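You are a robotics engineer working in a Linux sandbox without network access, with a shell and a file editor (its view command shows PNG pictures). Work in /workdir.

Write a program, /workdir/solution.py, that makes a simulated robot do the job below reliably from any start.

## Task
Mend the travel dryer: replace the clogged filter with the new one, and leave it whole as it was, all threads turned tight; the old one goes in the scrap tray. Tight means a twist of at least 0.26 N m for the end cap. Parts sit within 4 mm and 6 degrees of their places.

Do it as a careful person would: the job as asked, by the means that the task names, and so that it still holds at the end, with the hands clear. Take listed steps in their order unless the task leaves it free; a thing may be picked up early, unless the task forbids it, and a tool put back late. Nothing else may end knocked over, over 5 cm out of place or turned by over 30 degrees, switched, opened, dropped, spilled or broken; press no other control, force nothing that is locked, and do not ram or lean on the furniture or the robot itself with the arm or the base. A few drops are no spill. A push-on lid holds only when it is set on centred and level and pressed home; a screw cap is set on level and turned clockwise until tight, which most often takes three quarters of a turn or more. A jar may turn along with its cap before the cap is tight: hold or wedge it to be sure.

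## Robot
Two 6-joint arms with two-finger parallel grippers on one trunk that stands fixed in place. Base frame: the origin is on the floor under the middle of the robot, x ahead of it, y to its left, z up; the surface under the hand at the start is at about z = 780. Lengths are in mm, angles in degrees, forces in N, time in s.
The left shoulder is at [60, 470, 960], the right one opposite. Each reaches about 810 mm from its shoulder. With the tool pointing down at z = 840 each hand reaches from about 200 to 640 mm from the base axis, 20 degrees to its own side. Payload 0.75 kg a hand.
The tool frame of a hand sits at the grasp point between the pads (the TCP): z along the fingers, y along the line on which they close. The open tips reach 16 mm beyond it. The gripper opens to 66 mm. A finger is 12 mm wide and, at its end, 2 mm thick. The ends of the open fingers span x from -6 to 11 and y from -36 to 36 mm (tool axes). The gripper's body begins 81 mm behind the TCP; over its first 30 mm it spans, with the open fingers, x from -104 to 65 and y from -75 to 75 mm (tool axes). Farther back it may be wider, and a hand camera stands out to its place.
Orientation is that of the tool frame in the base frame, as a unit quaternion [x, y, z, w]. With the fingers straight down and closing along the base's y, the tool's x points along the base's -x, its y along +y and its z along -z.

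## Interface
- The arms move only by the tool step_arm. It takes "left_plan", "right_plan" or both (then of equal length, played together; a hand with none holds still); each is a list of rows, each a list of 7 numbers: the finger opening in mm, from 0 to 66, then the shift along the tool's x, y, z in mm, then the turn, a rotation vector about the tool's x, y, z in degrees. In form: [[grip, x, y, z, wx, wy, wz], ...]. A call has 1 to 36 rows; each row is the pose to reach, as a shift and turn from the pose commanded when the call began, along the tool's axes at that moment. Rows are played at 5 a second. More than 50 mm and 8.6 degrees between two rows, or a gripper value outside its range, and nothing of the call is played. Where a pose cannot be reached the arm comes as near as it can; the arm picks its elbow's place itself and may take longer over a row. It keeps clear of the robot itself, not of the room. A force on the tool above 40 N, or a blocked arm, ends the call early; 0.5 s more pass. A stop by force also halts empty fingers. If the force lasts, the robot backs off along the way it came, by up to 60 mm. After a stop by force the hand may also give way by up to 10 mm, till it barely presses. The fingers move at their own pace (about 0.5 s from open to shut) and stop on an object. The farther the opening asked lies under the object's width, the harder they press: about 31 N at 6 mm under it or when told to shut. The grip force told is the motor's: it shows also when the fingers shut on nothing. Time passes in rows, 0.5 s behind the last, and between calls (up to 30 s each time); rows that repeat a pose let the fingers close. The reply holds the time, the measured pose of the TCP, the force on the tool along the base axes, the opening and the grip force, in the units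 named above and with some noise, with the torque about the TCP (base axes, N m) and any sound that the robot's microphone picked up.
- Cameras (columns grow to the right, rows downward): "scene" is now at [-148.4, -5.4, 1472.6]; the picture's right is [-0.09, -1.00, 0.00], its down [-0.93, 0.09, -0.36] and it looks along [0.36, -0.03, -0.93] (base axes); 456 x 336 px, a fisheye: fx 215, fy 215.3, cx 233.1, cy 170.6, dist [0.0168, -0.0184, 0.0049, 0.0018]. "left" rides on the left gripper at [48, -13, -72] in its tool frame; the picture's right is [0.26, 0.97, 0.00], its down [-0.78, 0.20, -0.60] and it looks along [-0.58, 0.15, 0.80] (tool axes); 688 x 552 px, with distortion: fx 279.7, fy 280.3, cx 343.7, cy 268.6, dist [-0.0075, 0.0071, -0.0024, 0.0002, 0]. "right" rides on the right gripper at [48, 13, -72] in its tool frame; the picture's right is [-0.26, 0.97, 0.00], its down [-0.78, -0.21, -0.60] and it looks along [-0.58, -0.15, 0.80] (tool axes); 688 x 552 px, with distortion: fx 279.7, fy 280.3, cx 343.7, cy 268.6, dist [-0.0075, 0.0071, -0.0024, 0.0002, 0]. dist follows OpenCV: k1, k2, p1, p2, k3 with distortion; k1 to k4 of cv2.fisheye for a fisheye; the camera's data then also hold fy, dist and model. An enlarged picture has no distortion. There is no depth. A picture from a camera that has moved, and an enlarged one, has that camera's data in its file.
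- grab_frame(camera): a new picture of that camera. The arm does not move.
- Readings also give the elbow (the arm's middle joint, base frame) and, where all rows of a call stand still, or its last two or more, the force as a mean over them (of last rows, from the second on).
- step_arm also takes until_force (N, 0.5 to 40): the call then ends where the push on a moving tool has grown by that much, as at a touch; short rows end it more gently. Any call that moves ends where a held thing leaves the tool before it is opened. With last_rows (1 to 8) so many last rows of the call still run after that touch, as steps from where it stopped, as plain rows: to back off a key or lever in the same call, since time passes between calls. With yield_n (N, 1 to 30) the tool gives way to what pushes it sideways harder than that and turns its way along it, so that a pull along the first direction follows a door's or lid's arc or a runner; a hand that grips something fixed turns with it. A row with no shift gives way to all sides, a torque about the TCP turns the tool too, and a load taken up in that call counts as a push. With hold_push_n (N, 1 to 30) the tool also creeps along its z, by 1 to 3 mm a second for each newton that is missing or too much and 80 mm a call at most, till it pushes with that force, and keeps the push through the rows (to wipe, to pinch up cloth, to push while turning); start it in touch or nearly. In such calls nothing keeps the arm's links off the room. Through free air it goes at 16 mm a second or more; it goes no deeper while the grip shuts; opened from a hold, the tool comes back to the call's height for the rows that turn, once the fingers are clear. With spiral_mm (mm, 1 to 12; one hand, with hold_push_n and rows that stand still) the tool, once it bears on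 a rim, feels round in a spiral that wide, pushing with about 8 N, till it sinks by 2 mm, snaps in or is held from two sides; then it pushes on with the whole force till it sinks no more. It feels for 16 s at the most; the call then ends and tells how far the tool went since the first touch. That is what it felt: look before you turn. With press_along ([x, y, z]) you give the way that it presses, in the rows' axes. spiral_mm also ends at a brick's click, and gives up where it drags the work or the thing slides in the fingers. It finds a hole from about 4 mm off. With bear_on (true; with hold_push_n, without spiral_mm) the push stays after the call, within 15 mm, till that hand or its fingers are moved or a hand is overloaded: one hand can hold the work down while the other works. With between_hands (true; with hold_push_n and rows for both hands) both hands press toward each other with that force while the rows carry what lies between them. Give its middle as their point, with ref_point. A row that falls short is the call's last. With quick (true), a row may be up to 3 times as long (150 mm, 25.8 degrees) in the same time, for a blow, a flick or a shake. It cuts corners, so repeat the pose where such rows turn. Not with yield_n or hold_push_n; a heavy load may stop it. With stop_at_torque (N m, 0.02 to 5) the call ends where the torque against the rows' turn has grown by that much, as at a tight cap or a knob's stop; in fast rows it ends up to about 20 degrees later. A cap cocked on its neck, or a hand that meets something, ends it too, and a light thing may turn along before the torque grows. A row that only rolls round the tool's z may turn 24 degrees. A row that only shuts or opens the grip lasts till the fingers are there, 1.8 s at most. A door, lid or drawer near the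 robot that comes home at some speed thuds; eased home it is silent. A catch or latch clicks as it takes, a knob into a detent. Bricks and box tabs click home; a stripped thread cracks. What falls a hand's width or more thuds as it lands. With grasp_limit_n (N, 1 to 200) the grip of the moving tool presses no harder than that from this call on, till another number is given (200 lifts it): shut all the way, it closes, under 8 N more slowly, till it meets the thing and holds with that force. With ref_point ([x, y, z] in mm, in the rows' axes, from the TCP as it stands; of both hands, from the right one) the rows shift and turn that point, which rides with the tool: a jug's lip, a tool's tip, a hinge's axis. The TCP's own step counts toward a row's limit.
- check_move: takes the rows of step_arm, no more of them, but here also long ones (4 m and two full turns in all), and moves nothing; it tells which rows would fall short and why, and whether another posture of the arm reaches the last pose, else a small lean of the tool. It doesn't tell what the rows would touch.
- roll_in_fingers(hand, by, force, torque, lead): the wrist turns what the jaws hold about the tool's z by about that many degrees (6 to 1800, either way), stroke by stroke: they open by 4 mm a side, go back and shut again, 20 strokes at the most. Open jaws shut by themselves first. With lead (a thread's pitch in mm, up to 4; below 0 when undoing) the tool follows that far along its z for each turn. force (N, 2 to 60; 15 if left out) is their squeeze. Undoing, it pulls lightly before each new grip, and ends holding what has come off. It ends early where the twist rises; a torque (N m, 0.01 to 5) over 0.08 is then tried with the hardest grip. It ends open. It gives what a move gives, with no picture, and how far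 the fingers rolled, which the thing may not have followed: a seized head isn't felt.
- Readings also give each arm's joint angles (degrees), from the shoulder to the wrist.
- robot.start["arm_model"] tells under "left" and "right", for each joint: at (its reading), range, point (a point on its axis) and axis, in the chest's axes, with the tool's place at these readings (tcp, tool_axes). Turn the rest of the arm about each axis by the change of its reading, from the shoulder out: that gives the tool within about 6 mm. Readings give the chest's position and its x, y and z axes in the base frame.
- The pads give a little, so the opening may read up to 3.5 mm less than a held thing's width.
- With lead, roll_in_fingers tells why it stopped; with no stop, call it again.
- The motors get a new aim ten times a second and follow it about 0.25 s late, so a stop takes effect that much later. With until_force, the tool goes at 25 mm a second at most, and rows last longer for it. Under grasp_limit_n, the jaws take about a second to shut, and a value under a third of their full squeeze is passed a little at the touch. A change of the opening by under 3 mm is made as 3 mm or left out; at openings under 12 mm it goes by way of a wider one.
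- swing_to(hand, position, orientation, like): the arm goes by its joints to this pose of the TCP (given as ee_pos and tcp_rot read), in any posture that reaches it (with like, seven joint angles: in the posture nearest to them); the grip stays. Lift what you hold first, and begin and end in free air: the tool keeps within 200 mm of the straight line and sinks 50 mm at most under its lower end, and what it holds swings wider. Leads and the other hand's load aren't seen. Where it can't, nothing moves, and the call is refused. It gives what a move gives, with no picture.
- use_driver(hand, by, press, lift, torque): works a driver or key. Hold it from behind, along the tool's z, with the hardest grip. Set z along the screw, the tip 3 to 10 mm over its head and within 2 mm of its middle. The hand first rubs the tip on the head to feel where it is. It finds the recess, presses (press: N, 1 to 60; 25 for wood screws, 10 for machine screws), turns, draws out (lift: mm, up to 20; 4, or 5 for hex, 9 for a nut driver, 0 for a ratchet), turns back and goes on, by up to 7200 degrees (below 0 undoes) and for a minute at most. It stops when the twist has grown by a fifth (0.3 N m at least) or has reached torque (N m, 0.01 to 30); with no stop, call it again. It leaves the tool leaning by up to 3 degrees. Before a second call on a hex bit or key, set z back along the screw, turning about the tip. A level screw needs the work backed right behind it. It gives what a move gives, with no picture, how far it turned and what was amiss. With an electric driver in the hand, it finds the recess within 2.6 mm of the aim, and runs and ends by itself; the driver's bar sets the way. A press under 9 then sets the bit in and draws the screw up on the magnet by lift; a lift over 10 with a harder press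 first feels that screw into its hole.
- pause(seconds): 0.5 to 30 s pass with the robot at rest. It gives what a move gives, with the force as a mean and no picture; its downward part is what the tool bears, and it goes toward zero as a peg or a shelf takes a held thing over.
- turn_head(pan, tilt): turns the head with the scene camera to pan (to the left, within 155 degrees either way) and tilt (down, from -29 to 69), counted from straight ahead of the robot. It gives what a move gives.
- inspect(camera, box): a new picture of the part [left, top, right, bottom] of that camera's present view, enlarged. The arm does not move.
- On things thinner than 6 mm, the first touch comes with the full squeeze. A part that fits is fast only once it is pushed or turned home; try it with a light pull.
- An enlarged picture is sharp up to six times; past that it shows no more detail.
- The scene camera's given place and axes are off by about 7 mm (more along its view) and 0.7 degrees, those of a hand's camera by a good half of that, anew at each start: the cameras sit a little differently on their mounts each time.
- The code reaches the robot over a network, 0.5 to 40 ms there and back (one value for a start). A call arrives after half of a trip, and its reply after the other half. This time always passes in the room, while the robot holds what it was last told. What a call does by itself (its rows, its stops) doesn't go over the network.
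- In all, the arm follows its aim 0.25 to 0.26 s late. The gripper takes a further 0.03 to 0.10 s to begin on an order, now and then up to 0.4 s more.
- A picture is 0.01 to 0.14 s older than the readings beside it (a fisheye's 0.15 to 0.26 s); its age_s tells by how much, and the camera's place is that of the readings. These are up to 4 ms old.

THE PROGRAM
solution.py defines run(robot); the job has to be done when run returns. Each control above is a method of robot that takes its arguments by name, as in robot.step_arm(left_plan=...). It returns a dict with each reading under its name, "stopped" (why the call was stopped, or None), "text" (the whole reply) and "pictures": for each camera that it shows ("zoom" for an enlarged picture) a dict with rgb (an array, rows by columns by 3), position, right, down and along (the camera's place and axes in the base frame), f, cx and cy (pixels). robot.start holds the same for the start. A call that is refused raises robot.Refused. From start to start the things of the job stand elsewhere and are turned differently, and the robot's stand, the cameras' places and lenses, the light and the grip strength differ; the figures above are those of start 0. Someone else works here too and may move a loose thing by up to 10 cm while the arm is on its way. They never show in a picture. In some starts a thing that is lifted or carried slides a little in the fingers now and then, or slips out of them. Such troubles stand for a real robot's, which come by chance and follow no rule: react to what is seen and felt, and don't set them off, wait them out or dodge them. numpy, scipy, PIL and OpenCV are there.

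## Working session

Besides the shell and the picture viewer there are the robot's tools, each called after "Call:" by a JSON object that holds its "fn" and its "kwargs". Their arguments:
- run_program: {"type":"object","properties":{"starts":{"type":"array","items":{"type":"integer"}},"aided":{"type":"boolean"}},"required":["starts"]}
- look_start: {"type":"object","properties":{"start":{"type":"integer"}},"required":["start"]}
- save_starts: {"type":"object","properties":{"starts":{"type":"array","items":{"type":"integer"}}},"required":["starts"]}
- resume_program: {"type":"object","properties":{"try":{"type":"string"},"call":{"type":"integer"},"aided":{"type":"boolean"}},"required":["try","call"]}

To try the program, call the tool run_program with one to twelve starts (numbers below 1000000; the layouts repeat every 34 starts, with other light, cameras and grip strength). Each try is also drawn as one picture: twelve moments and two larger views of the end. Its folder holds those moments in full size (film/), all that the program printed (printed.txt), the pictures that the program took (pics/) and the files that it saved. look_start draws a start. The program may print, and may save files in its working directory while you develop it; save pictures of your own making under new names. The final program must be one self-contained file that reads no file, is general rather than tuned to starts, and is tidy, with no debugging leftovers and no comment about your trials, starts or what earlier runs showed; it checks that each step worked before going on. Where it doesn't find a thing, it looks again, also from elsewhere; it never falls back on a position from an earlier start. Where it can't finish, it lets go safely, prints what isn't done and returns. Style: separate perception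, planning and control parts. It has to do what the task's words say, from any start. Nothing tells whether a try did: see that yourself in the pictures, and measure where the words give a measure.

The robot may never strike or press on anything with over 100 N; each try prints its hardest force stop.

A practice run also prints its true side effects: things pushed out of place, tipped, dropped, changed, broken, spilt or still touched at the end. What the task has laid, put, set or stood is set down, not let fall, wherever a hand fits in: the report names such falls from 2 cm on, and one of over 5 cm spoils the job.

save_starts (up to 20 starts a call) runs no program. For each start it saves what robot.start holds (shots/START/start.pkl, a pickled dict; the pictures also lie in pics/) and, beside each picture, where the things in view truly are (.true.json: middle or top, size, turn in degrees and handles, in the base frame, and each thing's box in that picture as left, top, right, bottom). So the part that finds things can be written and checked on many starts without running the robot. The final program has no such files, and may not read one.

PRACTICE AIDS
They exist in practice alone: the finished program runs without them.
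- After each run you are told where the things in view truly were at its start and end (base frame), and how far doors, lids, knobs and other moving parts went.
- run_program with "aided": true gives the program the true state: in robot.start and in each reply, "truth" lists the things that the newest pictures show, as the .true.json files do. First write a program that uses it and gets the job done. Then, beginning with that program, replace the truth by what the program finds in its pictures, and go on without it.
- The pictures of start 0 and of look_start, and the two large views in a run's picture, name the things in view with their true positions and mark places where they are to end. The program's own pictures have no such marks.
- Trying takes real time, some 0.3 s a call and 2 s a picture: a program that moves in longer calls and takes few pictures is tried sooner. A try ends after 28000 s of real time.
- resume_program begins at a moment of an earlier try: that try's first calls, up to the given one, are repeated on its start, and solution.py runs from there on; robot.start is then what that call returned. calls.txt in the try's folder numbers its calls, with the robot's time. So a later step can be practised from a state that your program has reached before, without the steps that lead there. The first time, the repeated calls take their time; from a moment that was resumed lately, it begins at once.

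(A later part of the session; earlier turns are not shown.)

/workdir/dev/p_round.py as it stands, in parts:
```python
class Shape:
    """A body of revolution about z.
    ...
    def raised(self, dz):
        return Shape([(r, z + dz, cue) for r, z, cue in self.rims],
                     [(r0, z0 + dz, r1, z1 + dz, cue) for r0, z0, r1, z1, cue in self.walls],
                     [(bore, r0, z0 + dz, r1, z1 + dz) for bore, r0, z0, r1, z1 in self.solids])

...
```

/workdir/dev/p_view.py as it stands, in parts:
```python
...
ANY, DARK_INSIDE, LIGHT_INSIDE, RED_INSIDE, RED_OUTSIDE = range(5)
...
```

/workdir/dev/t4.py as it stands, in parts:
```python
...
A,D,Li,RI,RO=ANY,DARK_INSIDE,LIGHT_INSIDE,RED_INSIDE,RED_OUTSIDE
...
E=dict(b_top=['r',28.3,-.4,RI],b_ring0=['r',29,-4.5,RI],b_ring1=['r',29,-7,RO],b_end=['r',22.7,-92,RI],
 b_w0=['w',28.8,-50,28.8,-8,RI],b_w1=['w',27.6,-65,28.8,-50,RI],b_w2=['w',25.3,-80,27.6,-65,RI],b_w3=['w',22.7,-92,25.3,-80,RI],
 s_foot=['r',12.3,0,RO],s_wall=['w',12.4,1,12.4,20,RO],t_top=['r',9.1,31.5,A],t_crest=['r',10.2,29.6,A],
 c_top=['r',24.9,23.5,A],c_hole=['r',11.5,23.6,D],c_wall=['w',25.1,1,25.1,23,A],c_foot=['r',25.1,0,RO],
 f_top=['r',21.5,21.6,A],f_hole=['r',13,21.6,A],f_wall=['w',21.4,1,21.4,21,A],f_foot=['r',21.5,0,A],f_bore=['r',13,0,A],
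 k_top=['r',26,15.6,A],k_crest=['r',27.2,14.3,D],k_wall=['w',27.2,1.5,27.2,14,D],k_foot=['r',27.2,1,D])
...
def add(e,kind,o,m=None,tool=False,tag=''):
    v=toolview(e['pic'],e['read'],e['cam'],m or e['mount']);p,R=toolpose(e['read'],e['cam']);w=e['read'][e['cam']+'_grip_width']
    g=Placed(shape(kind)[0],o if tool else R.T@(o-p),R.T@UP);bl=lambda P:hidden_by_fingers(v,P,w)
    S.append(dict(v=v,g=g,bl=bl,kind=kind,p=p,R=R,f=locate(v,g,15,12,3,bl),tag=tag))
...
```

```bash
cd /workdir/dev; cat x_base.py tl.py t4.py mkx.sh; cat x5.py
```

```text
import pickle
np.set_printoptions(precision=1, suppress=True, linewidth=200)
LOG = []
def aim(heading, lean=0.0):
    return turn([0, 0, heading]) @ turn([0, -lean, 0]) @ np.diag([-1.0, 1.0, -1.0])
class Bot:
    def __init__(s, robot):
        s.robot = robot; s.last = robot.start; s.truth = {}; s.mount = {}
        s.grip = {h: (66 if robot.start[h + '_grip_force'] < 3 else 0) for h in ('left', 'right')}
        s.note(robot.start)
    def note(s, r):
        if 'left_ee_pos' in r: s.last = r
        for t in r.get('truth', []) or []:
            if 'centre' in t: s.truth[t['name']] = t
        return r
    def call(s, name, **kw): return s.note(getattr(s.robot, name)(**kw))
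    def pose(s, h):
        return np.array(s.last[h + '_ee_pos'], float), Rotation.from_quat(s.last[h + '_tcp_rot']).as_matrix()
    def rows(s, h, d, w, grip=None, step=35, ang=7.5, hold=1):
        if grip is not None: s.grip[h] = grip
        d = np.array(d, float); w = np.array(w, float)
        n = int(max(1, np.ceil(np.linalg.norm(d) / step), np.ceil(np.linalg.norm(w) / ang)))
        rows = [[s.grip[h], *(d * k / n), *(w * k / n)] for k in range(1, n + 1)]
        return [[float(x) for x in r] for r in rows + rows[-1:] * hold]
    def rel(s, h, d=(0, 0, 0), w=(0, 0, 0), grip=None, step=35, ang=7.5, hold=1, **kw):
        return s.call('step_arm', **{h + '_plan': s.rows(h, d, w, grip, step, ang, hold)}, **kw)
    def move(s, h, p, R, n=1, **kw):
        for _ in range(n):
            p0, R0 = s.pose(h)
            r = s.rel(h, R0.T @ (np.array(p) - p0), turn_vector(R0.T @ R), **kw)
        return r
    def show(s, h, tag=''):
        r = s.last; p, R = s.pose(h)
        extra = [l for l in r['text'].split('\n') if not l.startswith(('left_', 'right_', 'chest', 'head', 'time_s', 'left joints', 'right joints'))]
        print(tag, h[0], 't', r['time_s'], p, 'z', np.degrees(R[:2, 2]), 'F', r[h + '_wrist_force'], 'M', r[h + '_moment'], 'w', r[h + '_grip_width'], r[h + '_grip_force'], 'q', [round(x) for x in r[h + '_joint angles']], r['stopped'] or '', *extra)
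    def snap(s, cam, tag, box=None):
        r = s.call('grab_frame', camera=cam) if box is None else s.call('inspect', camera=cam, box=[int(x) for x in box])
        pic = r['pictures'][cam if box is None else 'zoom']
        LOG.append(dict(tag=tag, cam=cam, pic=pic, read={k: v for k, v in s.last.items() if k not in ('pictures', 'text')}, truth=dict(s.truth), mount=s.mount.get(cam)))
        if cam == 'scene': return View(pic)
        p, R = s.pose(cam); ax = picture_axes(pic) @ R
        if cam in s.mount: return View(pic, s.mount[cam][0], ax @ s.mount[cam][1])
        return View(pic, R.T @ (pic['position'] - p), ax)
    def zoom(s, cam, tag, P, k):
        v = s.snap(cam, tag); p, R = s.pose(cam); u = v.project(R.T @ (P - p))
        h = np.array([344, 276]) / k; u = np.clip(u, h, [688, 552] - h)
        return s.snap(cam, tag + 'z', [*(u - h), *(u + h)])
    def calib(s, h):
        s.mount.pop(h, None); v = s.snap(h, 'calib'); a = v.axes.copy(); q = calibrate_mount(v, s.last[h + '_grip_width'])
        s.mount[h] = (v.position, a.T @ v.axes); print('calib', h, q, v.position, turn_vector(s.mount[h][1]).round(3).tolist())
    def see(s, h, shape, origin, tag, radius=20, depth=15):
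        v = s.snap(h, tag); p, R = s.pose(h)
        f = locate(v, Placed(shape, R.T @ (origin - p), R.T @ UP), radius, depth, 6, lambda P: hidden_by_fingers(v, P, s.last[h + '_grip_width']))
        print(tag, 'q %.2f' % f.quality, 'tool', f.origin, 'base', p + R @ f.origin, 'tilt', swing(UP, R @ f.axis))
        return Placed(shape, p + R @ f.origin, R @ f.axis, f.quality)
    def tell(s, *names):
        for n in names:
            t = s.truth.get(n)
            if t: print('   truth', n, t['centre'], 'yaw', t.get('yaw'), 'tilt', t.get('tilt'), t.get('foot_top_z'))
def run(robot):
    b = Bot(robot)
    try: go(b)
    finally: pickle.dump(LOG, open('log.pkl', 'wb'))
def settle(b, h, p, R, lat=0.5, vert=1.0, ang=0.5, n=14, step=35, quiet=False):
    H = []
    for k in range(n):
        b.move(h, p, R, step=step)
        p0, R0 = b.pose(h); e = p - p0; a = np.linalg.norm(turn_vector(R0.T @ R)); H.append('%.1f/%.1f/%.1f' % (np.hypot(*e[:2]), e[2], a))
        if np.hypot(*e[:2]) < lat and abs(e[2]) < vert and a < ang: break
    if not quiet: print('  settle', *H)
def to_cap(b, h, roll=0, height=41):
    cap = np.array(b.truth['end cap']['centre']); o = np.r_[cap[:2], 920]
    head = np.degrees(np.arctan2(cap[1] - (470 if h == 'left' else -470), cap[0] - 60))
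    R = aim(head + roll)
    b.move(h, cap + R[:, 0] * 30 + [0, 0, 50], R, 2)
    f = b.see(h, WHOLE, o, 'cap')
    R = turn(swing(UP, f.axis)) @ R
    settle(b, h, f.at(65), R, 1, 2); f = b.see(h, WHOLE, f.origin, 'cap', 8, 8)
    settle(b, h, f.at(height), R, step=8); f = b.see(h, WHOLE, f.origin, 'cap', 8, 8)
    return f, R
def descend(b, h, p, R, stride=3.0, tol=0.7, nmax=25, **kw):
    H = []
    for k in range(nmax):
        p0, R0 = b.pose(h); e = p - p0; H.append('%.1f,%.1f,%.1f' % tuple(R0.T @ -e))
        if e[2] > -tol: break
        e[2] = max(e[2], -stride)
        b.rel(h, R0.T @ e, 0.5 * turn_vector(R0.T @ R), **kw)
    print('  descend', *H)
def roll(b, h, a, dz=0.0, **kw):
    n = int(np.ceil(abs(a) / 20)); rows = [[b.grip[h], 0, 0, dz * k / n, 0, 0, a * k / n] for k in range(1, n + 1)]
    return b.call('step_arm', **{h + '_plan': rows + rows[-1:]}, **kw)
"""dev helpers: load perception modules, logs, overlays"""
import pickle,glob,sys,time
for f in ('p_head','p_view','p_finger','p_round','p_shapes'):
    exec(open(f'/workdir/dev/{f}.py').read())
np.set_printoptions(precision=2,suppress=True,linewidth=170)
def toolpose(r,h): return np.array(r[h+'_ee_pos']),Rotation.from_quat(r[h+'_tcp_rot']).as_matrix()
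def toolview(pic,r,h,mount=None):
    p,R=toolpose(r,h); ax=picture_axes(pic)@R
    if mount is None: return View(pic,R.T@(pic['position']-p),ax)
    return View(pic,mount[0],ax@mount[1])
def mount_of(pic,r,h):
    v=toolview(pic,r,h);a=v.axes.copy();p=v.position.copy();q=calibrate_mount(v,r[h+'_grip_width'])
    return (v.position,a.T@v.axes),q,v.position-p
def overlay(v,fits,blocked=nothing_blocks,s=1.0,g=1.5,txt=''):
    im=(255*(v.rgb[...,::-1]/255)**(1/g)).astype(np.uint8); im=cv2.resize(im,None,fx=s,fy=s,interpolation=cv2.INTER_CUBIC if s>1 else cv2.INTER_AREA)
    for k,f in enumerate(fits):
        P,u,n,c,_=f.edges(v,blocked[k] if isinstance(blocked,list) else blocked)
        if not len(P): continue
        o,ct=find_edges(v,u,n,c,2)
        for x,oo,cc in zip(u,o,ct):
            cv2.circle(im,tuple(np.round(((x+.5)*s-.5)*16).astype(int)),14,(0,255,0) if abs(oo)<1 and cc>.04 else (255,0,255),-1,cv2.LINE_AA,4)
    cv2.putText(im,txt,(3,14),0,.45,(0,255,255),1)
    return im
def mont(ims,cols,out='/tmp/v.png'):
    w=max(i.shape[1] for i in ims); H=max(i.shape[0] for i in ims)
    ims=[cv2.copyMakeBorder(i,0,H-i.shape[0],0,w-i.shape[1],0) for i in ims]
    while len(ims)%cols: ims.append(ims[0]*0)
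    cv2.imwrite(out,np.vstack([np.hstack(ims[i:i+cols]) for i in range(0,len(ims),cols)]))
exec(open('/workdir/dev/tl.py').read())
import json
A,D,Li,RI,RO=ANY,DARK_INSIDE,LIGHT_INSIDE,RED_INSIDE,RED_OUTSIDE
# name:[kind, r,z,(r1,z1),cue]
E=dict(b_top=['r',28.3,-.4,RI],b_ring0=['r',29,-4.5,RI],b_ring1=['r',29,-7,RO],b_end=['r',22.7,-92,RI],
 b_w0=['w',28.8,-50,28.8,-8,RI],b_w1=['w',27.6,-65,28.8,-50,RI],b_w2=['w',25.3,-80,27.6,-65,RI],b_w3=['w',22.7,-92,25.3,-80,RI],
 s_foot=['r',12.3,0,RO],s_wall=['w',12.4,1,12.4,20,RO],t_top=['r',9.1,31.5,A],t_crest=['r',10.2,29.6,A],
 c_top=['r',24.9,23.5,A],c_hole=['r',11.5,23.6,D],c_wall=['w',25.1,1,25.1,23,A],c_foot=['r',25.1,0,RO],
 f_top=['r',21.5,21.6,A],f_hole=['r',13,21.6,A],f_wall=['w',21.4,1,21.4,21,A],f_foot=['r',21.5,0,A],f_bore=['r',13,0,A],
 k_top=['r',26,15.6,A],k_crest=['r',27.2,14.3,D],k_wall=['w',27.2,1.5,27.2,14,D],k_foot=['r',27.2,1,D])
def shape(kind):
    g=lambda k,i=1:E[k][i]
    body=(['b_top','b_ring0','b_ring1','b_end','b_w0','b_w1','b_w2','b_w3'],[(0,28.3,-50,g('b_top')-.1,g('b_top',2)-.1),(0,g('b_w1')-.3,-65,28.4,-50),(0,g('b_w2')-.3,-80,g('b_w1')-.3,-65),(0,g('b_end')-.1,g('b_end',2),g('b_w2')-.3,-80)])
    spig=(['s_foot','s_wall'],[(0,12.1,0,12.1,21)]);stub=(['t_top','t_crest'],[(0,9.9,21,9.9,g('t_crest',2)),(0,9.9,g('t_crest',2),g('t_top')-.1,g('t_top',2))])
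    r=min(g('c_top'),g('c_foot'),g('c_wall'))-.1;cov=(['c_top','c_hole','c_wall','c_foot'],[(g('c_hole')+.1,r,0,r,min(g('c_top',2),g('c_hole',2)))])
    r=min(g('f_top'),g('f_foot'),g('f_wall'))-.1;fil=(['f_top','f_hole','f_wall','f_foot','f_bore'],[(max(g('f_hole'),g('f_bore'))+.1,r,max(0,g('f_foot',2),g('f_bore',2)),r,min(g('f_top',2),g('f_hole',2)))])
    r=min(g('k_crest'),g('k_foot'),g('k_wall'))-.1;cap=(['k_top','k_crest','k_wall','k_foot'],[(0,r,g('k_foot',2),r,g('k_crest',2)),(0,r,g('k_crest',2),g('k_top')-.1,g('k_top',2))])
    P=dict(bare=[(body,0),(spig,0),(stub,0)],filter=[(body,0),(spig,0),(stub,0),(fil,0)],cover=[(body,0),(([],spig[1]),0),(stub,0),(cov,0)],whole=[(body,0),(cov,0),(cap,23.7)],cap=[(cap,0)],Cover=[(cov,0)],Filter=[(fil,0)])[kind]
    rims=[];walls=[];sol=[];rn=[];wn=[]
    for (names,so),dz in P:
        sol+=[(b,r0,z0+dz,r1,z1+dz) for b,r0,z0,r1,z1 in so]
        for n in names:
            e=list(E[n])
            if kind=='Cover' and n in('c_foot','c_hole'): e[-1]=A
            if kind=='filter' and n=='f_foot': e[-1]=RO
            if e[0]=='r': rims.append((e[1],e[2]+dz,e[3]));rn.append(n)
            else: walls.append((e[1],e[2]+dz,e[3],e[4]+dz,e[5]));wn.append(n)
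    return Shape(rims,walls,sol),rn+wn
S=[]
def add(e,kind,o,m=None,tool=False,tag=''):
    v=toolview(e['pic'],e['read'],e['cam'],m or e['mount']);p,R=toolpose(e['read'],e['cam']);w=e['read'][e['cam']+'_grip_width']
    g=Placed(shape(kind)[0],o if tool else R.T@(o-p),R.T@UP);bl=lambda P:hidden_by_fingers(v,P,w)
    S.append(dict(v=v,g=g,bl=bl,kind=kind,p=p,R=R,f=locate(v,g,15,12,3,bl),tag=tag))
L=pickle.load(open('runs/011_start2/log.pkl','rb'));O=np.array([319.5,79.8,919]);Or=np.array([316,73,920.])
for k,a in (('cover',20),('filter',54),('bare',88)):
    for i in (0,2,4,6): add(L[a+i],k,O)
    for i in (8,10): add(L[a+i],k,Or)
add(L[11],'cap',[0,0,13],tool=True);add(L[45],'Cover',[0,0,19],tool=True);add(L[79],'Filter',[0,0,17],tool=True)
for i in (16,18): add(L[i],'cap',np.array([330,340,780]))
for i in (50,52): add(L[i],'Cover',np.array([335,428,780]))
for i in (84,86): add(L[i],'Filter',np.array([241,376,780]))
for s,o in ((2,O),(1,np.array([380,17,918]))):
    L=pickle.load(open(f'runs/006_start{s}/log.pkl','rb'));m=mount_of(L[0]['pic'],L[0]['read'],'left')[0]
    for e in L[9::2]: add(e,'whole',o,m,tag=s)
names=list(E);ix={n:2*i for i,n in enumerate(names)}
for it in range(8):
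    H=np.zeros((2*len(E),)*2);bb=np.zeros(2*len(E));st={n:[] for n in E}
    for s in S:
        sh,nm=shape(s['kind']);s['f'].shape=sh;f=s['f']=refine(s['v'],s['f'],s['g'],20,3,s['bl'],(4,3,2,2));v=s['v']
        P,u,n,c,num=f.edges(v,s['bl']);o,ct=find_edges(v,u,n,c,4 if it<3 else 2.5);w=np.clip((ct-.02)/.06,0,1)/(1+(o/(2 if it<3 else 1))**2)**2
        J=v.jacobian(P,n,f.origin);rad=P-f.origin;rad-=np.outer(rad@f.axis,f.axis);rad/=np.linalg.norm(rad,axis=1)[:,None]
        K=np.zeros((len(P),len(bb)))
        for i,k in enumerate(num):
            K[i,ix[nm[k]]]=J[i,:3]@rad[i];K[i,ix[nm[k]]+1]=J[i,:3]@f.axis*(E[nm[k]][0]=='r');st[nm[k]].append((o[i],ct[i]))
        Jw=J*w[:,None];Hi=np.linalg.inv(J.T@Jw+np.diag([.002]*3+[.1]*3));B=Jw.T@K
        H+=K.T@(K*w[:,None])-B.T@Hi@B;bb+=K.T@(w*o)-B.T@Hi@(Jw.T@o)
    pr=np.full(len(bb),20.);pr[ix['b_w0']]=1e7
    for k in('s_foot','f_foot','c_foot','f_bore'):pr[ix[k]+1]=1e6
    d=np.linalg.solve(H+np.diag(pr),bb)
    for n,e in E.items():
        e[1]+=d[ix[n]]
        if e[0]=='r': e[2]+=d[ix[n]+1]
        else: e[3]+=d[ix[n]]
for n,e in E.items():
    a=np.array(st[n]).reshape(-1,2);print(n,np.round(e[1:],2),len(a),'inl %.2f ct %.2f'%(np.mean((np.abs(a[:,0])<1)&(a[:,1]>.04)),np.median(a[:,1])))
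for s in S:
    f=s['f'];print(s['kind'],s['tag'],'q%.2f'%f.quality,'tool',f.origin,'base',s['p']+s['R']@f.origin,'tilt',swing(UP,s['R']@f.axis)[:2])
mont([overlay(S[i]['v'],[S[i]['f']],S[i]['bl'],.7) for i in (1,7,13,18,19,20,24,28,32)],3)
#!/bin/bash
cd /workdir/dev; cat p_head.py p_view.py p_finger.py p_round.py p_shapes.py x_base.py $1 > ../solution.py
def go(b):
    h = 'left'
    b.mount = {'left': (np.array([53.4, -9.8, -71.9]), turn([0, -.04, .14])), 'right': (np.array([51.1, 10.7, -71.2]), turn([-.15, .17, -.25]))}
    o = np.array([316, 73, 920.]); O = np.array([319.7, 79.8, 917.6])
    names = ('end cap', 'mesh cover', 'cordless travel dryer', 'clogged filter')
    def tr(): print('      ', [(b.truth[n]['yaw'], b.truth[n]['tilt'], b.truth[n]['centre']) for n in names if n in b.truth])
    def side(tag, k=4): b.zoom('right', tag, o + [0, 0, 20], k); tr()
    def up(dz, step=3):
        p, R = b.pose(h); b.move(h, p + [0, 0, dz], R, step=step)
    for dz in (8, 8, 15):
        up(dz); b.show(h, 'lift'); b.snap(h, 'cap_held'); side('side_lift')
    R = turn([.6, -.3, 0]) @ aim(-57)
    p, _ = b.pose(h); b.move(h, p + [0, 0, 15], R); b.snap(h, 'cap_held'); b.zoom(h, 'cap_held', p, 2)
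    def put(xy, z, R):
        b.move(h, [*xy, b.pose(h)[0][2]], R); b.move(h, [*xy, z + 30], R, 2); b.snap(h, 'held_low'); b.show(h, 'low')
        p, R0 = b.pose(h); b.rel(h, R0.T @ [0, 0, -45], step=4, until_force=4); b.show(h, 'touch'); b.snap(h, 'touch'); tr()
        b.rel(h, grip=66, hold=2); b.show(h, 'open'); up(45, 15); b.snap(h, 'ontable'); b.zoom(h, 'ontable', np.r_[xy, 790], 2.5); tr()
        b.move(h, np.r_[xy, 850] + R[:, 0] * 60, R, 2); b.zoom(h, 'ontable', np.r_[xy, 790], 2.5)
        b.move(h, [*xy, 1020], R)
    def views(tag):
        for back, z, lean in ((70, 985, 0), (30, 1000, 0), (0, 985, 0), (60, 960, 30)):
            RR = turn([.6, -.3, 0]) @ aim(-57, lean)
            b.move(h, np.r_[O[:2], z] + R[:, 0] * back, RR, 2); b.zoom(h, tag, O + [0, 0, 5], 2)
        side('side_' + tag, 2); side('side_' + tag, 5)
        b.move(h, O + [0, 0, 80], R, 2)
    def take(z):
        descend(b, h, O + [0, 0, z], R); b.snap(h, 'pre'); b.rel(h, grip=0, hold=3, grasp_limit_n=12); b.show(h, 'closed'); b.snap(h, 'gripped'); side('side_grip')
        for dz in (15, 15, 20):
            up(dz); b.show(h, 'lift'); b.snap(h, 'held'); side('side_lift')
        b.zoom(h, 'held', b.pose(h)[0], 2)
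    put([330, 340], 792, aim(-25))
    views('cover'); take(21)
    put([330, 430], 799, aim(-10))
    views('filter'); take(19)
    put([240, 380], 797, aim(-25))
    views('bare')
```

```bash
cd /workdir; cat > dev/p_shapes.py <<'E'
CAP = Shape(rims=[(26, 15.6, ANY), (27.2, 1, DARK_INSIDE)], walls=[(27.2, 1.5, 27.2, 14, DARK_INSIDE)], solids=[(0, 27.1, 1, 27.1, 14)])
COVER = Shape(rims=[(25.1, 0, RED_OUTSIDE)], solids=[(11.6, 25, 0, 25, 23.5)])
BODY = Shape(solids=[(0, 28, -30, 28, 0)])
WHOLE = BODY + COVER + CAP.raised(24)
E
time python3 dev/t4.py
```

```text
b_top [28.93 -1.27  3.  ] 1566 inl 0.36 ct 0.09
b_ring0 [28.9  -4.14  3.  ] 1136 inl 0.66 ct 0.17
b_ring1 [29.14 -6.52  4.  ] 1172 inl 0.45 ct 0.10
b_end [ 22.11 -92.21   3.  ] 202 inl 0.99 ct 0.30
b_w0 [ 28.8 -50.   28.8  -8.    3. ] 957 inl 0.83 ct 0.12
b_w1 [ 28.02 -65.    29.22 -50.     3.  ] 378 inl 0.96 ct 0.22
b_w2 [ 25.89 -80.    28.19 -65.     3.  ] 308 inl 1.00 ct 0.24
b_w3 [ 22.46 -92.    25.06 -80.     3.  ] 18 inl 1.00 ct 0.10
s_foot [12.29 -0.    4.  ] 134 inl 0.91 ct 0.25
s_wall [12.66  1.   12.66 20.    4.  ] 106 inl 0.57 ct 0.21
t_top [ 8.98 31.51  0.  ] 612 inl 0.72 ct 0.33
t_crest [10.45 29.48  0.  ] 516 inl 0.60 ct 0.21
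c_top [25.19 24.1   0.  ] 630 inl 0.77 ct 0.16
c_hole [11.8  24.12  1.  ] 287 inl 0.69 ct 0.45
c_wall [25.51  1.   25.51 23.    0.  ] 176 inl 0.48 ct 0.16
c_foot [25.35  0.    4.  ] 668 inl 0.35 ct 0.10
f_top [22.84 21.32  0.  ] 574 inl 0.80 ct 0.27
f_hole [13.19 21.37  0.  ] 320 inl 0.78 ct 0.34
f_wall [22.38  1.   22.38 21.    0.  ] 153 inl 0.39 ct 0.24
f_foot [22.88  0.    0.  ] 305 inl 0.69 ct 0.24
f_bore [12.98  0.    0.  ] 55 inl 0.96 ct 0.32
k_top [27.11 16.15  0.  ] 1180 inl 0.66 ct 0.29
k_crest [28.34 14.25  1.  ] 957 inl 0.42 ct 0.24
k_wall [28.42  1.5  28.42 14.    1.  ] 180 inl 0.60 ct 0.43
k_foot [28.11  1.05  1.  ] 503 inl 0.39 ct 0.16
cover  q0.54 tool [-69.39  -0.5   64.58] base [320.01  81.66 919.26] tilt [1.4  1.27]
cover  q0.51 tool [-28.18  -0.15  78.78] base [320.02  81.35 920.71] tilt [1.6  1.53]
cover  q0.46 tool [ 0.91  1.44 62.63] base [319.95  80.95 923.09] tilt [0.35 0.41]
cover  q0.57 tool [-30.76   2.36  69.57] base [320.03  80.24 914.63] tilt [1.61 1.32]
cover  q0.64 tool [-106.8    19.88  150.19] base [297.45  83.41 916.02] tilt [1.87 2.06]
cover  q0.47 tool [-107.05   19.09  150.23] base [298.07  82.88 916.16] tilt [1.82 1.73]
filter  q0.73 tool [-69.97  -1.02  66.53] base [320.19  81.04 917.67] tilt [1.62 0.88]
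filter  q0.71 tool [-29.2    0.43  83.48] base [319.65  80.93 918.86] tilt [1.73 1.  ]
filter  q0.66 tool [ 1.78  1.01 64.27] base [319.8   80.45 919.95] tilt [1.63 0.9 ]
filter  q0.74 tool [-28.73   2.34  69.87] base [320.31  80.38 914.7 ] tilt [1.53 1.09]
filter  q0.66 tool [-106.76   20.    149.7 ] base [297.08  83.29 916.23] tilt [1.81 1.86]
filter  q0.42 tool [-112.76   19.56  160.05] base [306.79  89.59 913.17] tilt [0.2  2.79]
bare  q0.74 tool [-70.39  -2.23  67.03] base [319.79  81.11 917.84] tilt [1.61 0.92]
bare  q0.72 tool [-27.78   0.99  78.71] base [319.88  81.15 919.  ] tilt [1.64 0.98]
bare  q0.68 tool [ 1.86  2.27 65.34] base [319.9   80.46 920.  ] tilt [1.64 0.95]
bare  q0.69 tool [-29.4   -0.87  70.4 ] base [320.18  80.29 914.53] tilt [1.52 1.12]
bare  q0.63 tool [-107.01   20.27  150.05] base [297.27  83.76 916.15] tilt [1.71 1.95]
bare  q0.54 tool [-106.91   20.39  149.78] base [296.98  83.7  916.28] tilt [1.7  1.92]
cap  q0.55 tool [ 3.19 -0.    9.3 ] base [316.48  83.43 985.75] tilt [ 0.88 -0.17]
Cover  q0.49 tool [-1.56 -0.45 16.84] base [318.67  79.13 955.11] tilt [ 0.42 -0.13]
Filter  q0.66 tool [-0.69 -0.12 16.08] base [318.83  81.77 954.6 ] tilt [1.95 0.45]
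cap  q0.61 tool [ 1.5  -0.41 57.4 ] base [322.66 344.46 780.03] tilt [0.57 1.38]
cap  q0.53 tool [-51.07   0.57  72.34] base [321.43 345.09 778.23] tilt [0.69 1.42]
Cover  q0.69 tool [-5.91 -0.74 57.31] base [332.14 428.3  780.55] tilt [0.19 1.4 ]
Cover  q0.75 tool [-64.07  -0.43  71.89] base [331.29 428.62 778.88] tilt [0.24 1.71]
Filter  q0.73 tool [-3.78 -0.12 56.28] base [238.86 377.44 779.98] tilt [0.38 0.31]
Filter  q0.84 tool [-42.19  -1.5   72.16] base [239.27 377.85 778.11] tilt [0.82 1.53]
whole 2 q0.51 tool [-61.58   7.06 107.02] base [318.64  83.17 917.68] tilt [1.02 0.29]
whole 2 q0.54 tool [-22.03   6.74  82.25] base [319.01  81.88 918.66] tilt [1.19 0.46]
whole 2 q0.55 tool [-20.72   4.39  82.72] base [319.39  81.64 919.12] tilt [0.92 0.7 ]
whole 2 q0.48 tool [-22.73  -2.75  82.69] base [319.72  80.83 919.75] tilt [0.9  1.15]
whole 2 q0.41 tool [-33.66   8.02  83.41] base [319.61  81.46 918.02] tilt [1.73 1.03]
whole 2 q0.54 tool [ 5.68  7.93 72.44] base [319.18  81.47 919.66] tilt [1.25 0.45]
whole 1 q0.50 tool [-76.89   0.71 104.01] base [381.93  17.58 918.23] tilt [ 0.71 -3.19]
whole 1 q0.48 tool [-36.38  -0.56  83.91] base [380.22  17.3  917.12] tilt [ 0.74 -3.08]
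whole 1 q0.47 tool [-33.62   3.74  87.96] base [381.37  17.39 915.88] tilt [ 0.83 -3.4 ]
whole 1 q0.44 tool [-32.88   6.47  84.87] base [381.39  17.93 916.48] tilt [-0.15 -2.96]
whole 1 q0.45 tool [-33.    -6.78  84.21] base [379.34  16.45 917.81] tilt [ 0.3  -2.73]
whole 1 q0.54 tool [-3.62 -1.61 77.91] base [378.91  17.53 917.46] tilt [ 0.18 -3.43]
real	0m16.123s
user	0m19.978s
sys	0m0.432s
```

View /tmp/v.png

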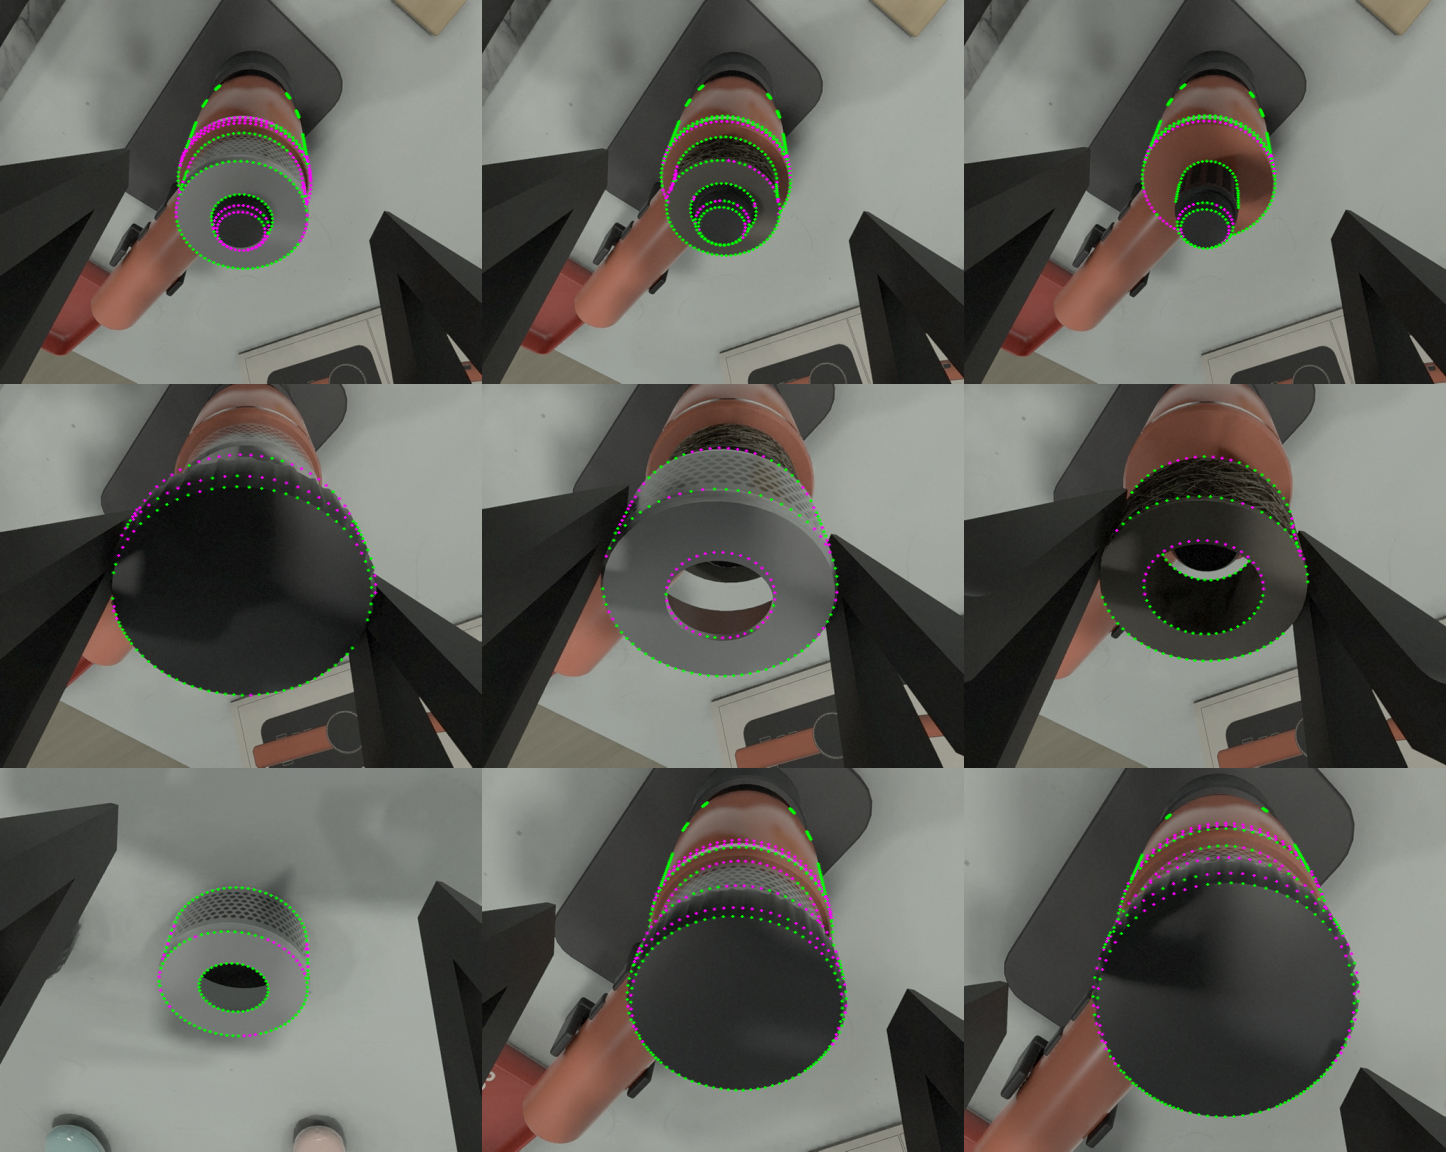

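```bash
cd /workdir; cat > /tmp/a.py <<'E'
import pickle,cv2,numpy as np
L=pickle.load(open('runs/011_start2/log.pkl','rb'))
ims=[]
for i in (45,30,50,22):
    im=L[i]['pic']['rgb'][...,::-1]; print(i,L[i]['tag'],im.shape)
    im=(255*(im/255)**(1/1.4)).astype(np.uint8); ims.append(im[:548])
cv2.imwrite('/tmp/v.png',np.vstack([np.hstack(ims[:2]),np.hstack(ims[2:])]))
E
python3 /tmp/a.py
```

```text
45 heldz (548, 688, 3)
30 side_coverz (548, 688, 3)
50 ontablez (548, 688, 3)
22 coverz (548, 688, 3)
```

View /tmp/v.png

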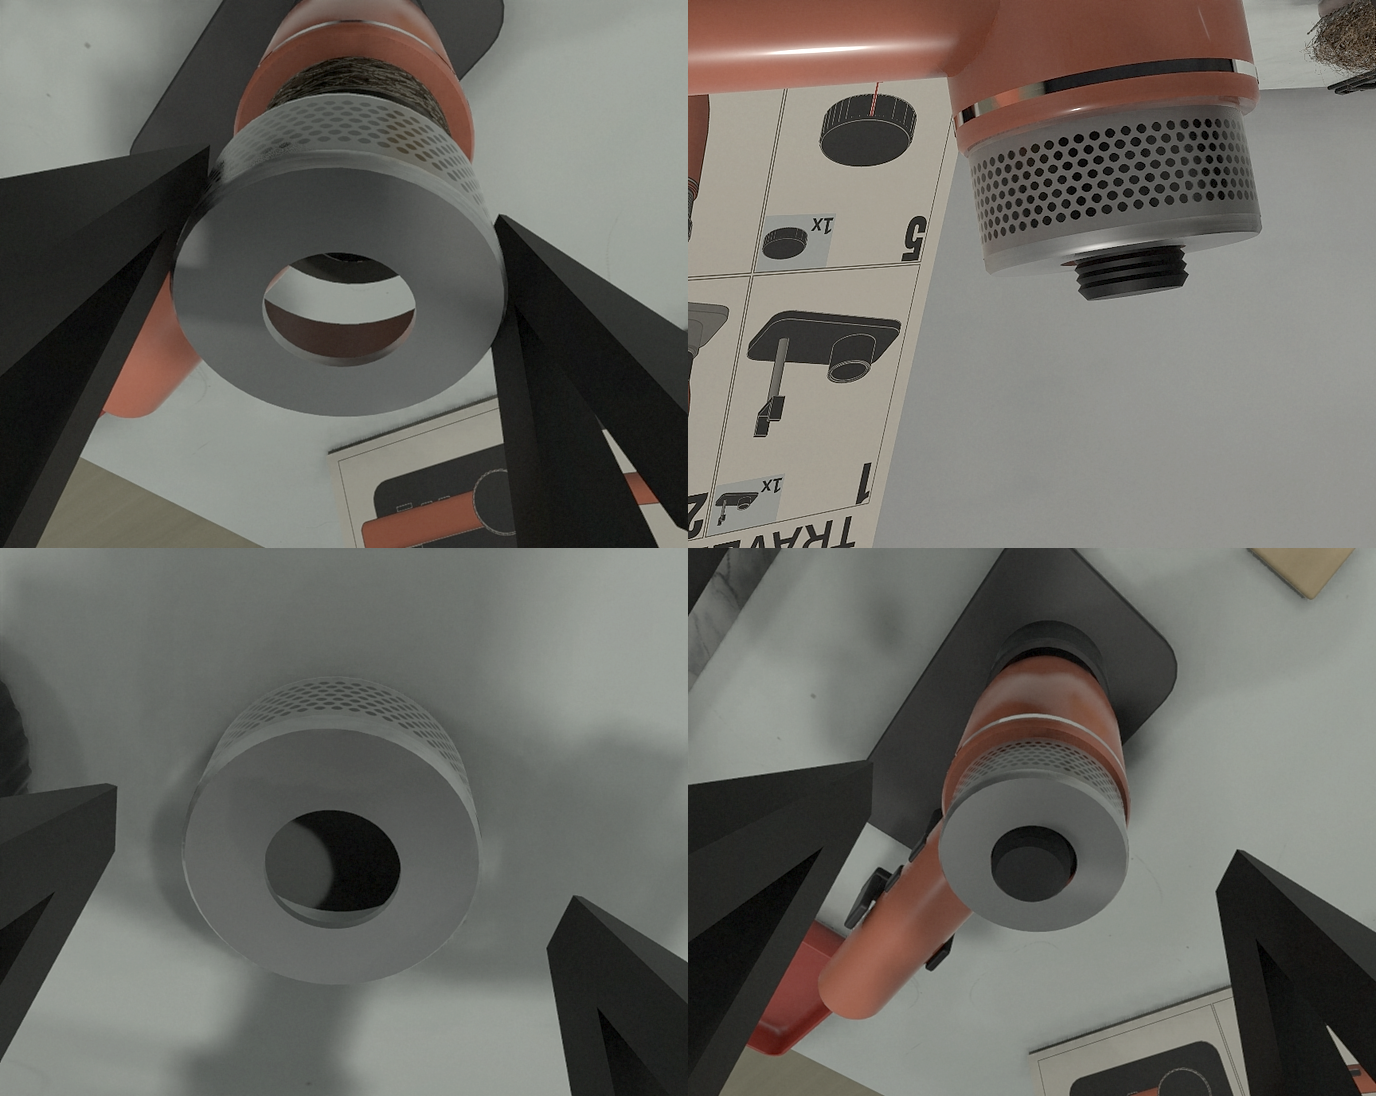

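```bash
cd /workdir; python3 - <<'E'
s=open('dev/t4.py').read()
s=s.replace("c_top=['r',24.9,23.5,A],c_hole=['r',11.5,23.6,D],c_wall=['w',25.1,1,25.1,23,A],c_foot=['r',25.1,0,RO]","c_top=['r',26.1,24,A],c_hole=['r',12.1,24,A],c_low=['r',12.1,22,A],c_wall=['w',26.1,1,26.1,21,A],c_foot=['r',26.1,0,RO]")
s=s.replace("cov=(['c_top','c_hole','c_wall','c_foot'],[(g('c_hole')+.1,r,0,r,min(g('c_top',2),g('c_hole',2)))])","cov=(['c_top','c_hole','c_low','c_wall','c_foot'],[(max(g('c_hole'),g('c_low'))+.1,r,g('c_low',2),r,min(g('c_top',2),g('c_hole',2))),(24,r,0,r,g('c_low',2))])")
s=s.replace("f_top=['r',21.5,21.6,A],f_hole=['r',13,21.6,A],f_wall=['w',21.4,1,21.4,21,A],f_foot=['r',21.5,0,A]","f_top=['r',22.9,21.5,A],f_hole=['r',13,21.5,A],f_wall=['w',22.8,1,22.8,21,A],f_foot=['r',22.9,0,A]")
s=s.replace("k_top=['r',26,15.6,A],k_crest=['r',27.2,14.3,D],k_wall=['w',27.2,1.5,27.2,14,D],k_foot=['r',27.2,1,D]","k_top=['r',27.2,16,A],k_crest=['r',28.4,14.3,D],k_wall=['w',28.4,1.5,28.4,14,D],k_foot=['r',28.3,1,D]")
s=s.replace("b_top=['r',28.3,-.4,RI]","b_top=['r',28.7,-.8,RI]").replace("(1,7,13,18,19,20,24,28,32)","(1,5,13,18,19,23,24,28,32)")
open('dev/t4.py','w').write(s)
E
python3 dev/t4.py
```

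```text
b_top [29.06 -3.15  3.  ] 1552 inl 0.51 ct 0.15
b_ring0 [28.86 -4.31  3.  ] 0 inl nan ct nan
b_ring1 [29.13 -6.5   4.  ] 1136 inl 0.65 ct 0.14
b_end [ 22.32 -92.31   3.  ] 202 inl 1.00 ct 0.30
b_w0 [ 28.8 -50.   28.8  -8.    3. ] 956 inl 0.86 ct 0.12
b_w1 [ 28.1 -65.   29.3 -50.    3. ] 378 inl 1.00 ct 0.21
b_w2 [ 26.04 -80.    28.34 -65.     3.  ] 308 inl 0.99 ct 0.24
b_w3 [ 22.6 -92.   25.2 -80.    3. ] 18 inl 0.94 ct 0.10
s_foot [12.3 -0.   4. ] 134 inl 0.90 ct 0.24
s_wall [12.62  1.   12.62 20.    4.  ] 106 inl 0.57 ct 0.22
t_top [ 8.93 31.51  0.  ] 612 inl 0.84 ct 0.36
t_crest [10.38 29.44  0.  ] 502 inl 0.69 ct 0.22
c_top [25.94 24.2   0.  ] 643 inl 0.58 ct 0.14
c_hole [12.17 24.23  0.  ] 302 inl 0.52 ct 0.35
c_low [11.98 22.97  0.  ] 134 inl 0.45 ct 0.31
c_wall [26.22  1.   26.22 21.    0.  ] 186 inl 0.46 ct 0.20
c_foot [25.92  0.    4.  ] 664 inl 0.52 ct 0.10
f_top [22.78 21.25  0.  ] 564 inl 0.82 ct 0.26
f_hole [13.12 21.28  0.  ] 320 inl 0.90 ct 0.36
f_wall [23.07  1.   23.07 21.    0.  ] 153 inl 0.97 ct 0.42
f_foot [22.93  0.    0.  ] 291 inl 0.83 ct 0.24
f_bore [13.05 -0.    0.  ] 53 inl 1.00 ct 0.33
k_top [27.39 14.09  0.  ] 1190 inl 0.81 ct 0.31
k_crest [28.58 12.2   1.  ] 937 inl 0.41 ct 0.21
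k_wall [28.7  1.5 28.7 14.   1. ] 180 inl 0.85 ct 0.48
k_foot [28.63  1.57  1.  ] 516 inl 0.51 ct 0.24
cover  q0.57 tool [-69.33  -0.85  65.26] base [319.69  81.54 918.58] tilt [1.25 0.68]
cover  q0.59 tool [-27.92  -0.52  79.48] base [319.58  81.37 920.  ] tilt [1.38 0.79]
cover  q0.51 tool [ 0.41  1.21 64.88] base [320.02  80.42 920.83] tilt [1.43 0.75]
cover  q0.52 tool [-30.74   2.35  69.4 ] base [319.96  80.32 914.76] tilt [1.38 1.11]
cover  q0.62 tool [-107.01   19.84  150.49] base [297.76  83.58 915.95] tilt [1.96 2.02]
cover  q0.45 tool [-106.44   18.99  149.69] base [297.46  82.33 916.11] tilt [1.76 1.9 ]
filter  q0.80 tool [-69.8   -1.04  66.26] base [320.08  81.16 917.94] tilt [1.46 0.74]
filter  q0.81 tool [-29.08   0.41  83.14] base [319.57  81.03 919.2 ] tilt [1.57 0.86]
filter  q0.76 tool [ 1.83  1.   64.  ] base [319.77  80.48 920.22] tilt [1.53 0.8 ]
filter  q0.77 tool [-28.83   2.35  69.89] base [320.37  80.3  914.73] tilt [1.44 1.03]
filter  q0.64 tool [-106.97   20.2   149.85] base [297.17  83.6  916.27] tilt [1.75 1.68]
filter  q0.42 tool [-113.61   19.52  161.31] base [308.03  90.41 912.88] tilt [-0.84  2.92]
bare  q0.76 tool [-69.99  -2.24  66.57] base [319.56  81.43 918.31] tilt [1.34 0.72]
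bare  q0.77 tool [-27.47   0.96  77.99] base [319.69  81.39 919.71] tilt [1.37 0.73]
bare  q0.71 tool [ 2.02  2.26 64.67] base [319.8   80.58 920.66] tilt [1.44 0.71]
bare  q0.66 tool [-29.42  -0.87  70.4 ] base [320.19  80.28 914.53] tilt [1.39 1.03]
bare  q0.57 tool [-107.32   20.34  150.51] base [297.67  84.12 916.04] tilt [1.67 1.94]
bare  q0.46 tool [-106.89   20.39  149.77] base [296.96  83.69 916.27] tilt [1.72 1.85]
cap  q0.55 tool [2.53 0.14 8.05] base [316.96  82.93 986.98] tilt [ 0.88 -0.07]
Cover  q0.57 tool [-2.66 -0.22 18.44] base [319.44  78.4  953.46] tilt [1.71 0.44]
Filter  q0.89 tool [-0.72 -0.09 15.99] base [318.86  81.75 954.69] tilt [2.98 1.56]
cap  q0.62 tool [ 0.9  -0.31 56.64] base [323.25 344.29 780.78] tilt [0.62 1.65]
cap  q0.62 tool [-52.37   0.69  71.8 ] base [322.66 344.64 778.79] tilt [0.78 1.5 ]
Cover  q0.69 tool [-7.43 -0.49 60.44] base [333.66 428.29 777.41] tilt [0.25 1.82]
Cover  q0.66 tool [-66.47  -0.29  74.71] base [333.68 428.35 776.04] tilt [0.11 2.31]
Filter  q0.88 tool [-3.95 -0.08 56.56] base [239.02 377.4  779.69] tilt [0.77 1.49]
Filter  q0.91 tool [-42.2   -1.51  72.08] base [239.28 377.84 778.2 ] tilt [0.82 1.51]
whole 2 q0.73 tool [-62.38   7.17 106.15] base [319.15  82.55 918.54] tilt [1.5 0.7]
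whole 2 q0.70 tool [-22.54   6.82  81.21] base [319.36  81.5  919.7 ] tilt [1.53 0.79]
whole 2 q0.68 tool [-21.27   4.52  81.77] base [319.52  81.09 920.06] tilt [1.4 0.8]
whole 2 q0.61 tool [-23.21  -2.67  81.7 ] base [319.47  80.42 920.75] tilt [1.27 0.88]
whole 2 q0.62 tool [-33.17   7.93  81.24] base [319.12  81.37 920.19] tilt [1.69 0.77]
whole 2 q0.63 tool [ 5.35  8.01 71.42] base [319.43  81.24 920.68] tilt [1.53 0.76]
whole 1 q0.73 tool [-75.91   0.58 101.59] base [381.25  18.31 920.64] tilt [ 0.49 -3.3 ]
whole 1 q0.69 tool [-35.86  -0.71  81.79] base [379.81  17.64 919.24] tilt [ 0.58 -3.22]
whole 1 q0.65 tool [-33.12   3.59  85.75] base [381.22  17.9  918.1 ] tilt [ 0.59 -3.34]
whole 1 q0.58 tool [-33.65   6.56  84.12] base [380.95  17.28 917.22] tilt [ 0.41 -3.32]
whole 1 q0.67 tool [-32.33  -6.93  81.95] base [378.68  16.3  920.08] tilt [ 0.44 -3.  ]
whole 1 q0.61 tool [-3.91 -1.65 77.03] base [379.04  17.28 918.34] tilt [ 0.5  -3.15]
numpy/_core/fromnumeric.py:3860: RuntimeWarning: Mean of empty slice.
  return _methods._mean(a, axis=axis, dtype=dtype,
numpy/_core/_methods.py:144: RuntimeWarning: invalid value encountered in scalar divide
  ret = ret.dtype.type(ret / rcount)
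```

```bash
cd /workdir; python3 - <<'E'
s=open('dev/t4.py').read()
i=s.index("for k,a in (('cover',20)"); j=s.index("names=list(E)")
s=s[:i]+"""for i in (20,22,24,26): add(L[i],'Cover',O)
for i in (28,30): add(L[i],'Cover',Or)
add(L[45],'Cover',[0,0,19],tool=True)
for i in (50,52): add(L[i],'Cover',np.array([335,428,780]))
"""+s[j:]
s=s.replace("pr[ix['b_w0']]=1e7","pr[ix['c_hole']]=1e7").replace("c_top=['r',26.1,24,A],c_hole=['r',12.1,24,A],c_low=['r',12.1,22,A],c_wall=['w',26.1,1,26.1,21,A],c_foot=['r',26.1,0,RO]","c_top=['r',25.5,24,A],c_hole=['r',12,24,A],c_low=['r',12,22.5,A],c_wall=['w',26,1,26,21,A],c_foot=['r',26,0,RO]")
s=s.replace("for n,e in E.items():\n    a=","for n,e in E.items():\n  if n[0]=='c':\n    a=").replace("(1,5,13,18,19,23,24,28,32)],3","(1,2,5,6,7,8)],3").replace("S[i]['bl'],.7","S[i]['bl'],.8")
open('dev/t5.py','w').write(s)
E
python3 dev/t5.py
```

```text
c_top [25.55 24.09  0.  ] 668 inl 0.78 ct 0.18
c_hole [12.   24.11  0.  ] 369 inl 0.84 ct 0.43
c_low [11.99 22.08  0.  ] 160 inl 0.49 ct 0.14
c_wall [26.47  1.   26.47 21.    0.  ] 153 inl 0.81 ct 0.18
c_foot [26.38  0.    4.  ] 349 inl 0.76 ct 0.17
Cover  q0.71 tool [-71.97   0.    66.87] base [321.85  79.82 916.95] tilt [1.45 0.84]
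Cover  q0.73 tool [-30.08   0.39  81.43] base [321.53  80.08 918.06] tilt [1.55 0.74]
Cover  q0.69 tool [-1.18  2.13 66.31] base [321.67  79.59 919.4 ] tilt [1.51 0.85]
Cover  q0.61 tool [-32.34   3.27  71.04] base [321.94  78.98 914.14] tilt [1.42 0.82]
Cover  q0.80 tool [-110.25   18.78  168.17] base [310.5   91.22 905.76] tilt [-1.92  6.22]
Cover  q0.66 tool [-106.05   18.65  149.12] base [297.1   81.66 916.24] tilt [1.8  1.74]
Cover  q0.90 tool [-2.81 -0.19 18.02] base [319.56  78.28 953.88] tilt [3.19 1.83]
Cover  q0.83 tool [-6.45 -0.64 58.6 ] base [332.67 428.31 779.25] tilt [0.25 1.88]
Cover  q0.65 tool [-67.35  -0.1   74.94] base [334.57 428.39 775.82] tilt [0.47 0.95]
```

```bash
cd /workdir
ls runs/011_start2 runs/011_start2/film; python3 - <<'E'
import json,glob
t=json.load(open(glob.glob('/workdir/shots/0/**/000_scene.true.json',recursive=True)[0]))
for x in (t if isinstance(t,list) else t.get('things',t)): print({k:v for k,v in x.items() if k not in('box',)})
E
cat tab.py | head -30
```

```text
runs/011_start2:
calls.txt
film
film.png
log.pkl
pics
printed.txt
solution.py

runs/011_start2/film:
00_0s.png
01_17s.png
02_35s.png
03_52s.png
04_69s.png
05_89s.png
06_100s.png
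07_118s.png
08_138s.png
09_163s.png
10_191s.png
11_218s.png
{'name': 'dryer stand', 'centre': [355.0, -51.0, 838.0], 'size': [174.0, 98.0, 116.0], 'yaw': -71.0, 'tilt': 0, 'foot_top_z': [780.0, 896.0]}
{'name': 'cordless travel dryer', 'centre': [362.0, -71.0, 872.0], 'size': [179.0, 58.0, 160.0], 'yaw': -71.0, 'tilt': 0, 'foot_top_z': [792.0, 952.0]}
{'name': 'new filter', 'centre': [347.0, 134.0, 799.0], 'size': [46.0, 46.0, 22.0], 'yaw': -103.0, 'tilt': 0, 'foot_top_z': [788.0, 809.0]}
{'name': 'mesh cover', 'centre': [341.0, -14.0, 932.0], 'size': [53.0, 53.0, 24.0], 'yaw': -71.0, 'tilt': 0, 'foot_top_z': [920.0, 944.0]}
{'name': 'end cap', 'centre': [341.0, -14.0, 952.0], 'size': [57.0, 57.0, 16.0], 'yaw': -71.0, 'tilt': 0, 'foot_top_z': [944.0, 959.0]}
{'name': 'scrap tray', 'top': [322.0, -291.0, 784.0], 'size': [124.0, 104.0], 'yaw': -104.0}
{'name': 'filter board', 'centre': [347.0, 134.0, 784.0], 'size': [100.0, 90.0, 8.0], 'yaw': -103.0, 'tilt': 0, 'foot_top_z': [780.0, 788.0]}
{'name': 'scrap tray', 'centre': [322.0, -291.0, 793.0], 'size': [130.0, 110.0, 26.0], 'yaw': -104.0, 'tilt': 0, 'foot_top_z': [780.0, 806.0]}
{'name': 'dryer leaflet', 'centre': [605.0, -74.0, 913.0], 'size': [420.0, 193.0, 265.0], 'yaw': -77.0, 'tilt': 0, 'foot_top_z': [780.0, 1045.0]}
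import json,pickle,glob,sys
for s in range(40):
    try: d=pickle.load(open(f'shots/{s}/start.pkl','rb'))
    except: continue
    T={}
    for c in ['scene','left','right']:
        for t in json.load(open(f'shots/{s}/pics/000_{c}.true.json'))['things']:
            if 'centre' in t: T[t['name']]=t
    def f(n): 
        t=T.get(n)
        return '%4d %4d %4d y%4d'%(*t['centre'],t['yaw']) if t else '-'
    print(s,'cap',f('end cap'),'| new',f('new filter'),'| tray',f('scrap tray'),'| leaf',f('dryer leaflet'),'| L',[int(x) for x in d['left_ee_pos']],'R',[int(x) for x in d['right_ee_pos']],d['head pan, tilt'], T['end cap']['size'],T['mesh cover']['size'],T['new filter']['size'], [k for k in T if k not in ('end cap','new filter','scrap tray','dryer leaflet','mesh cover','dryer stand','cordless travel dryer','filter board')])
```

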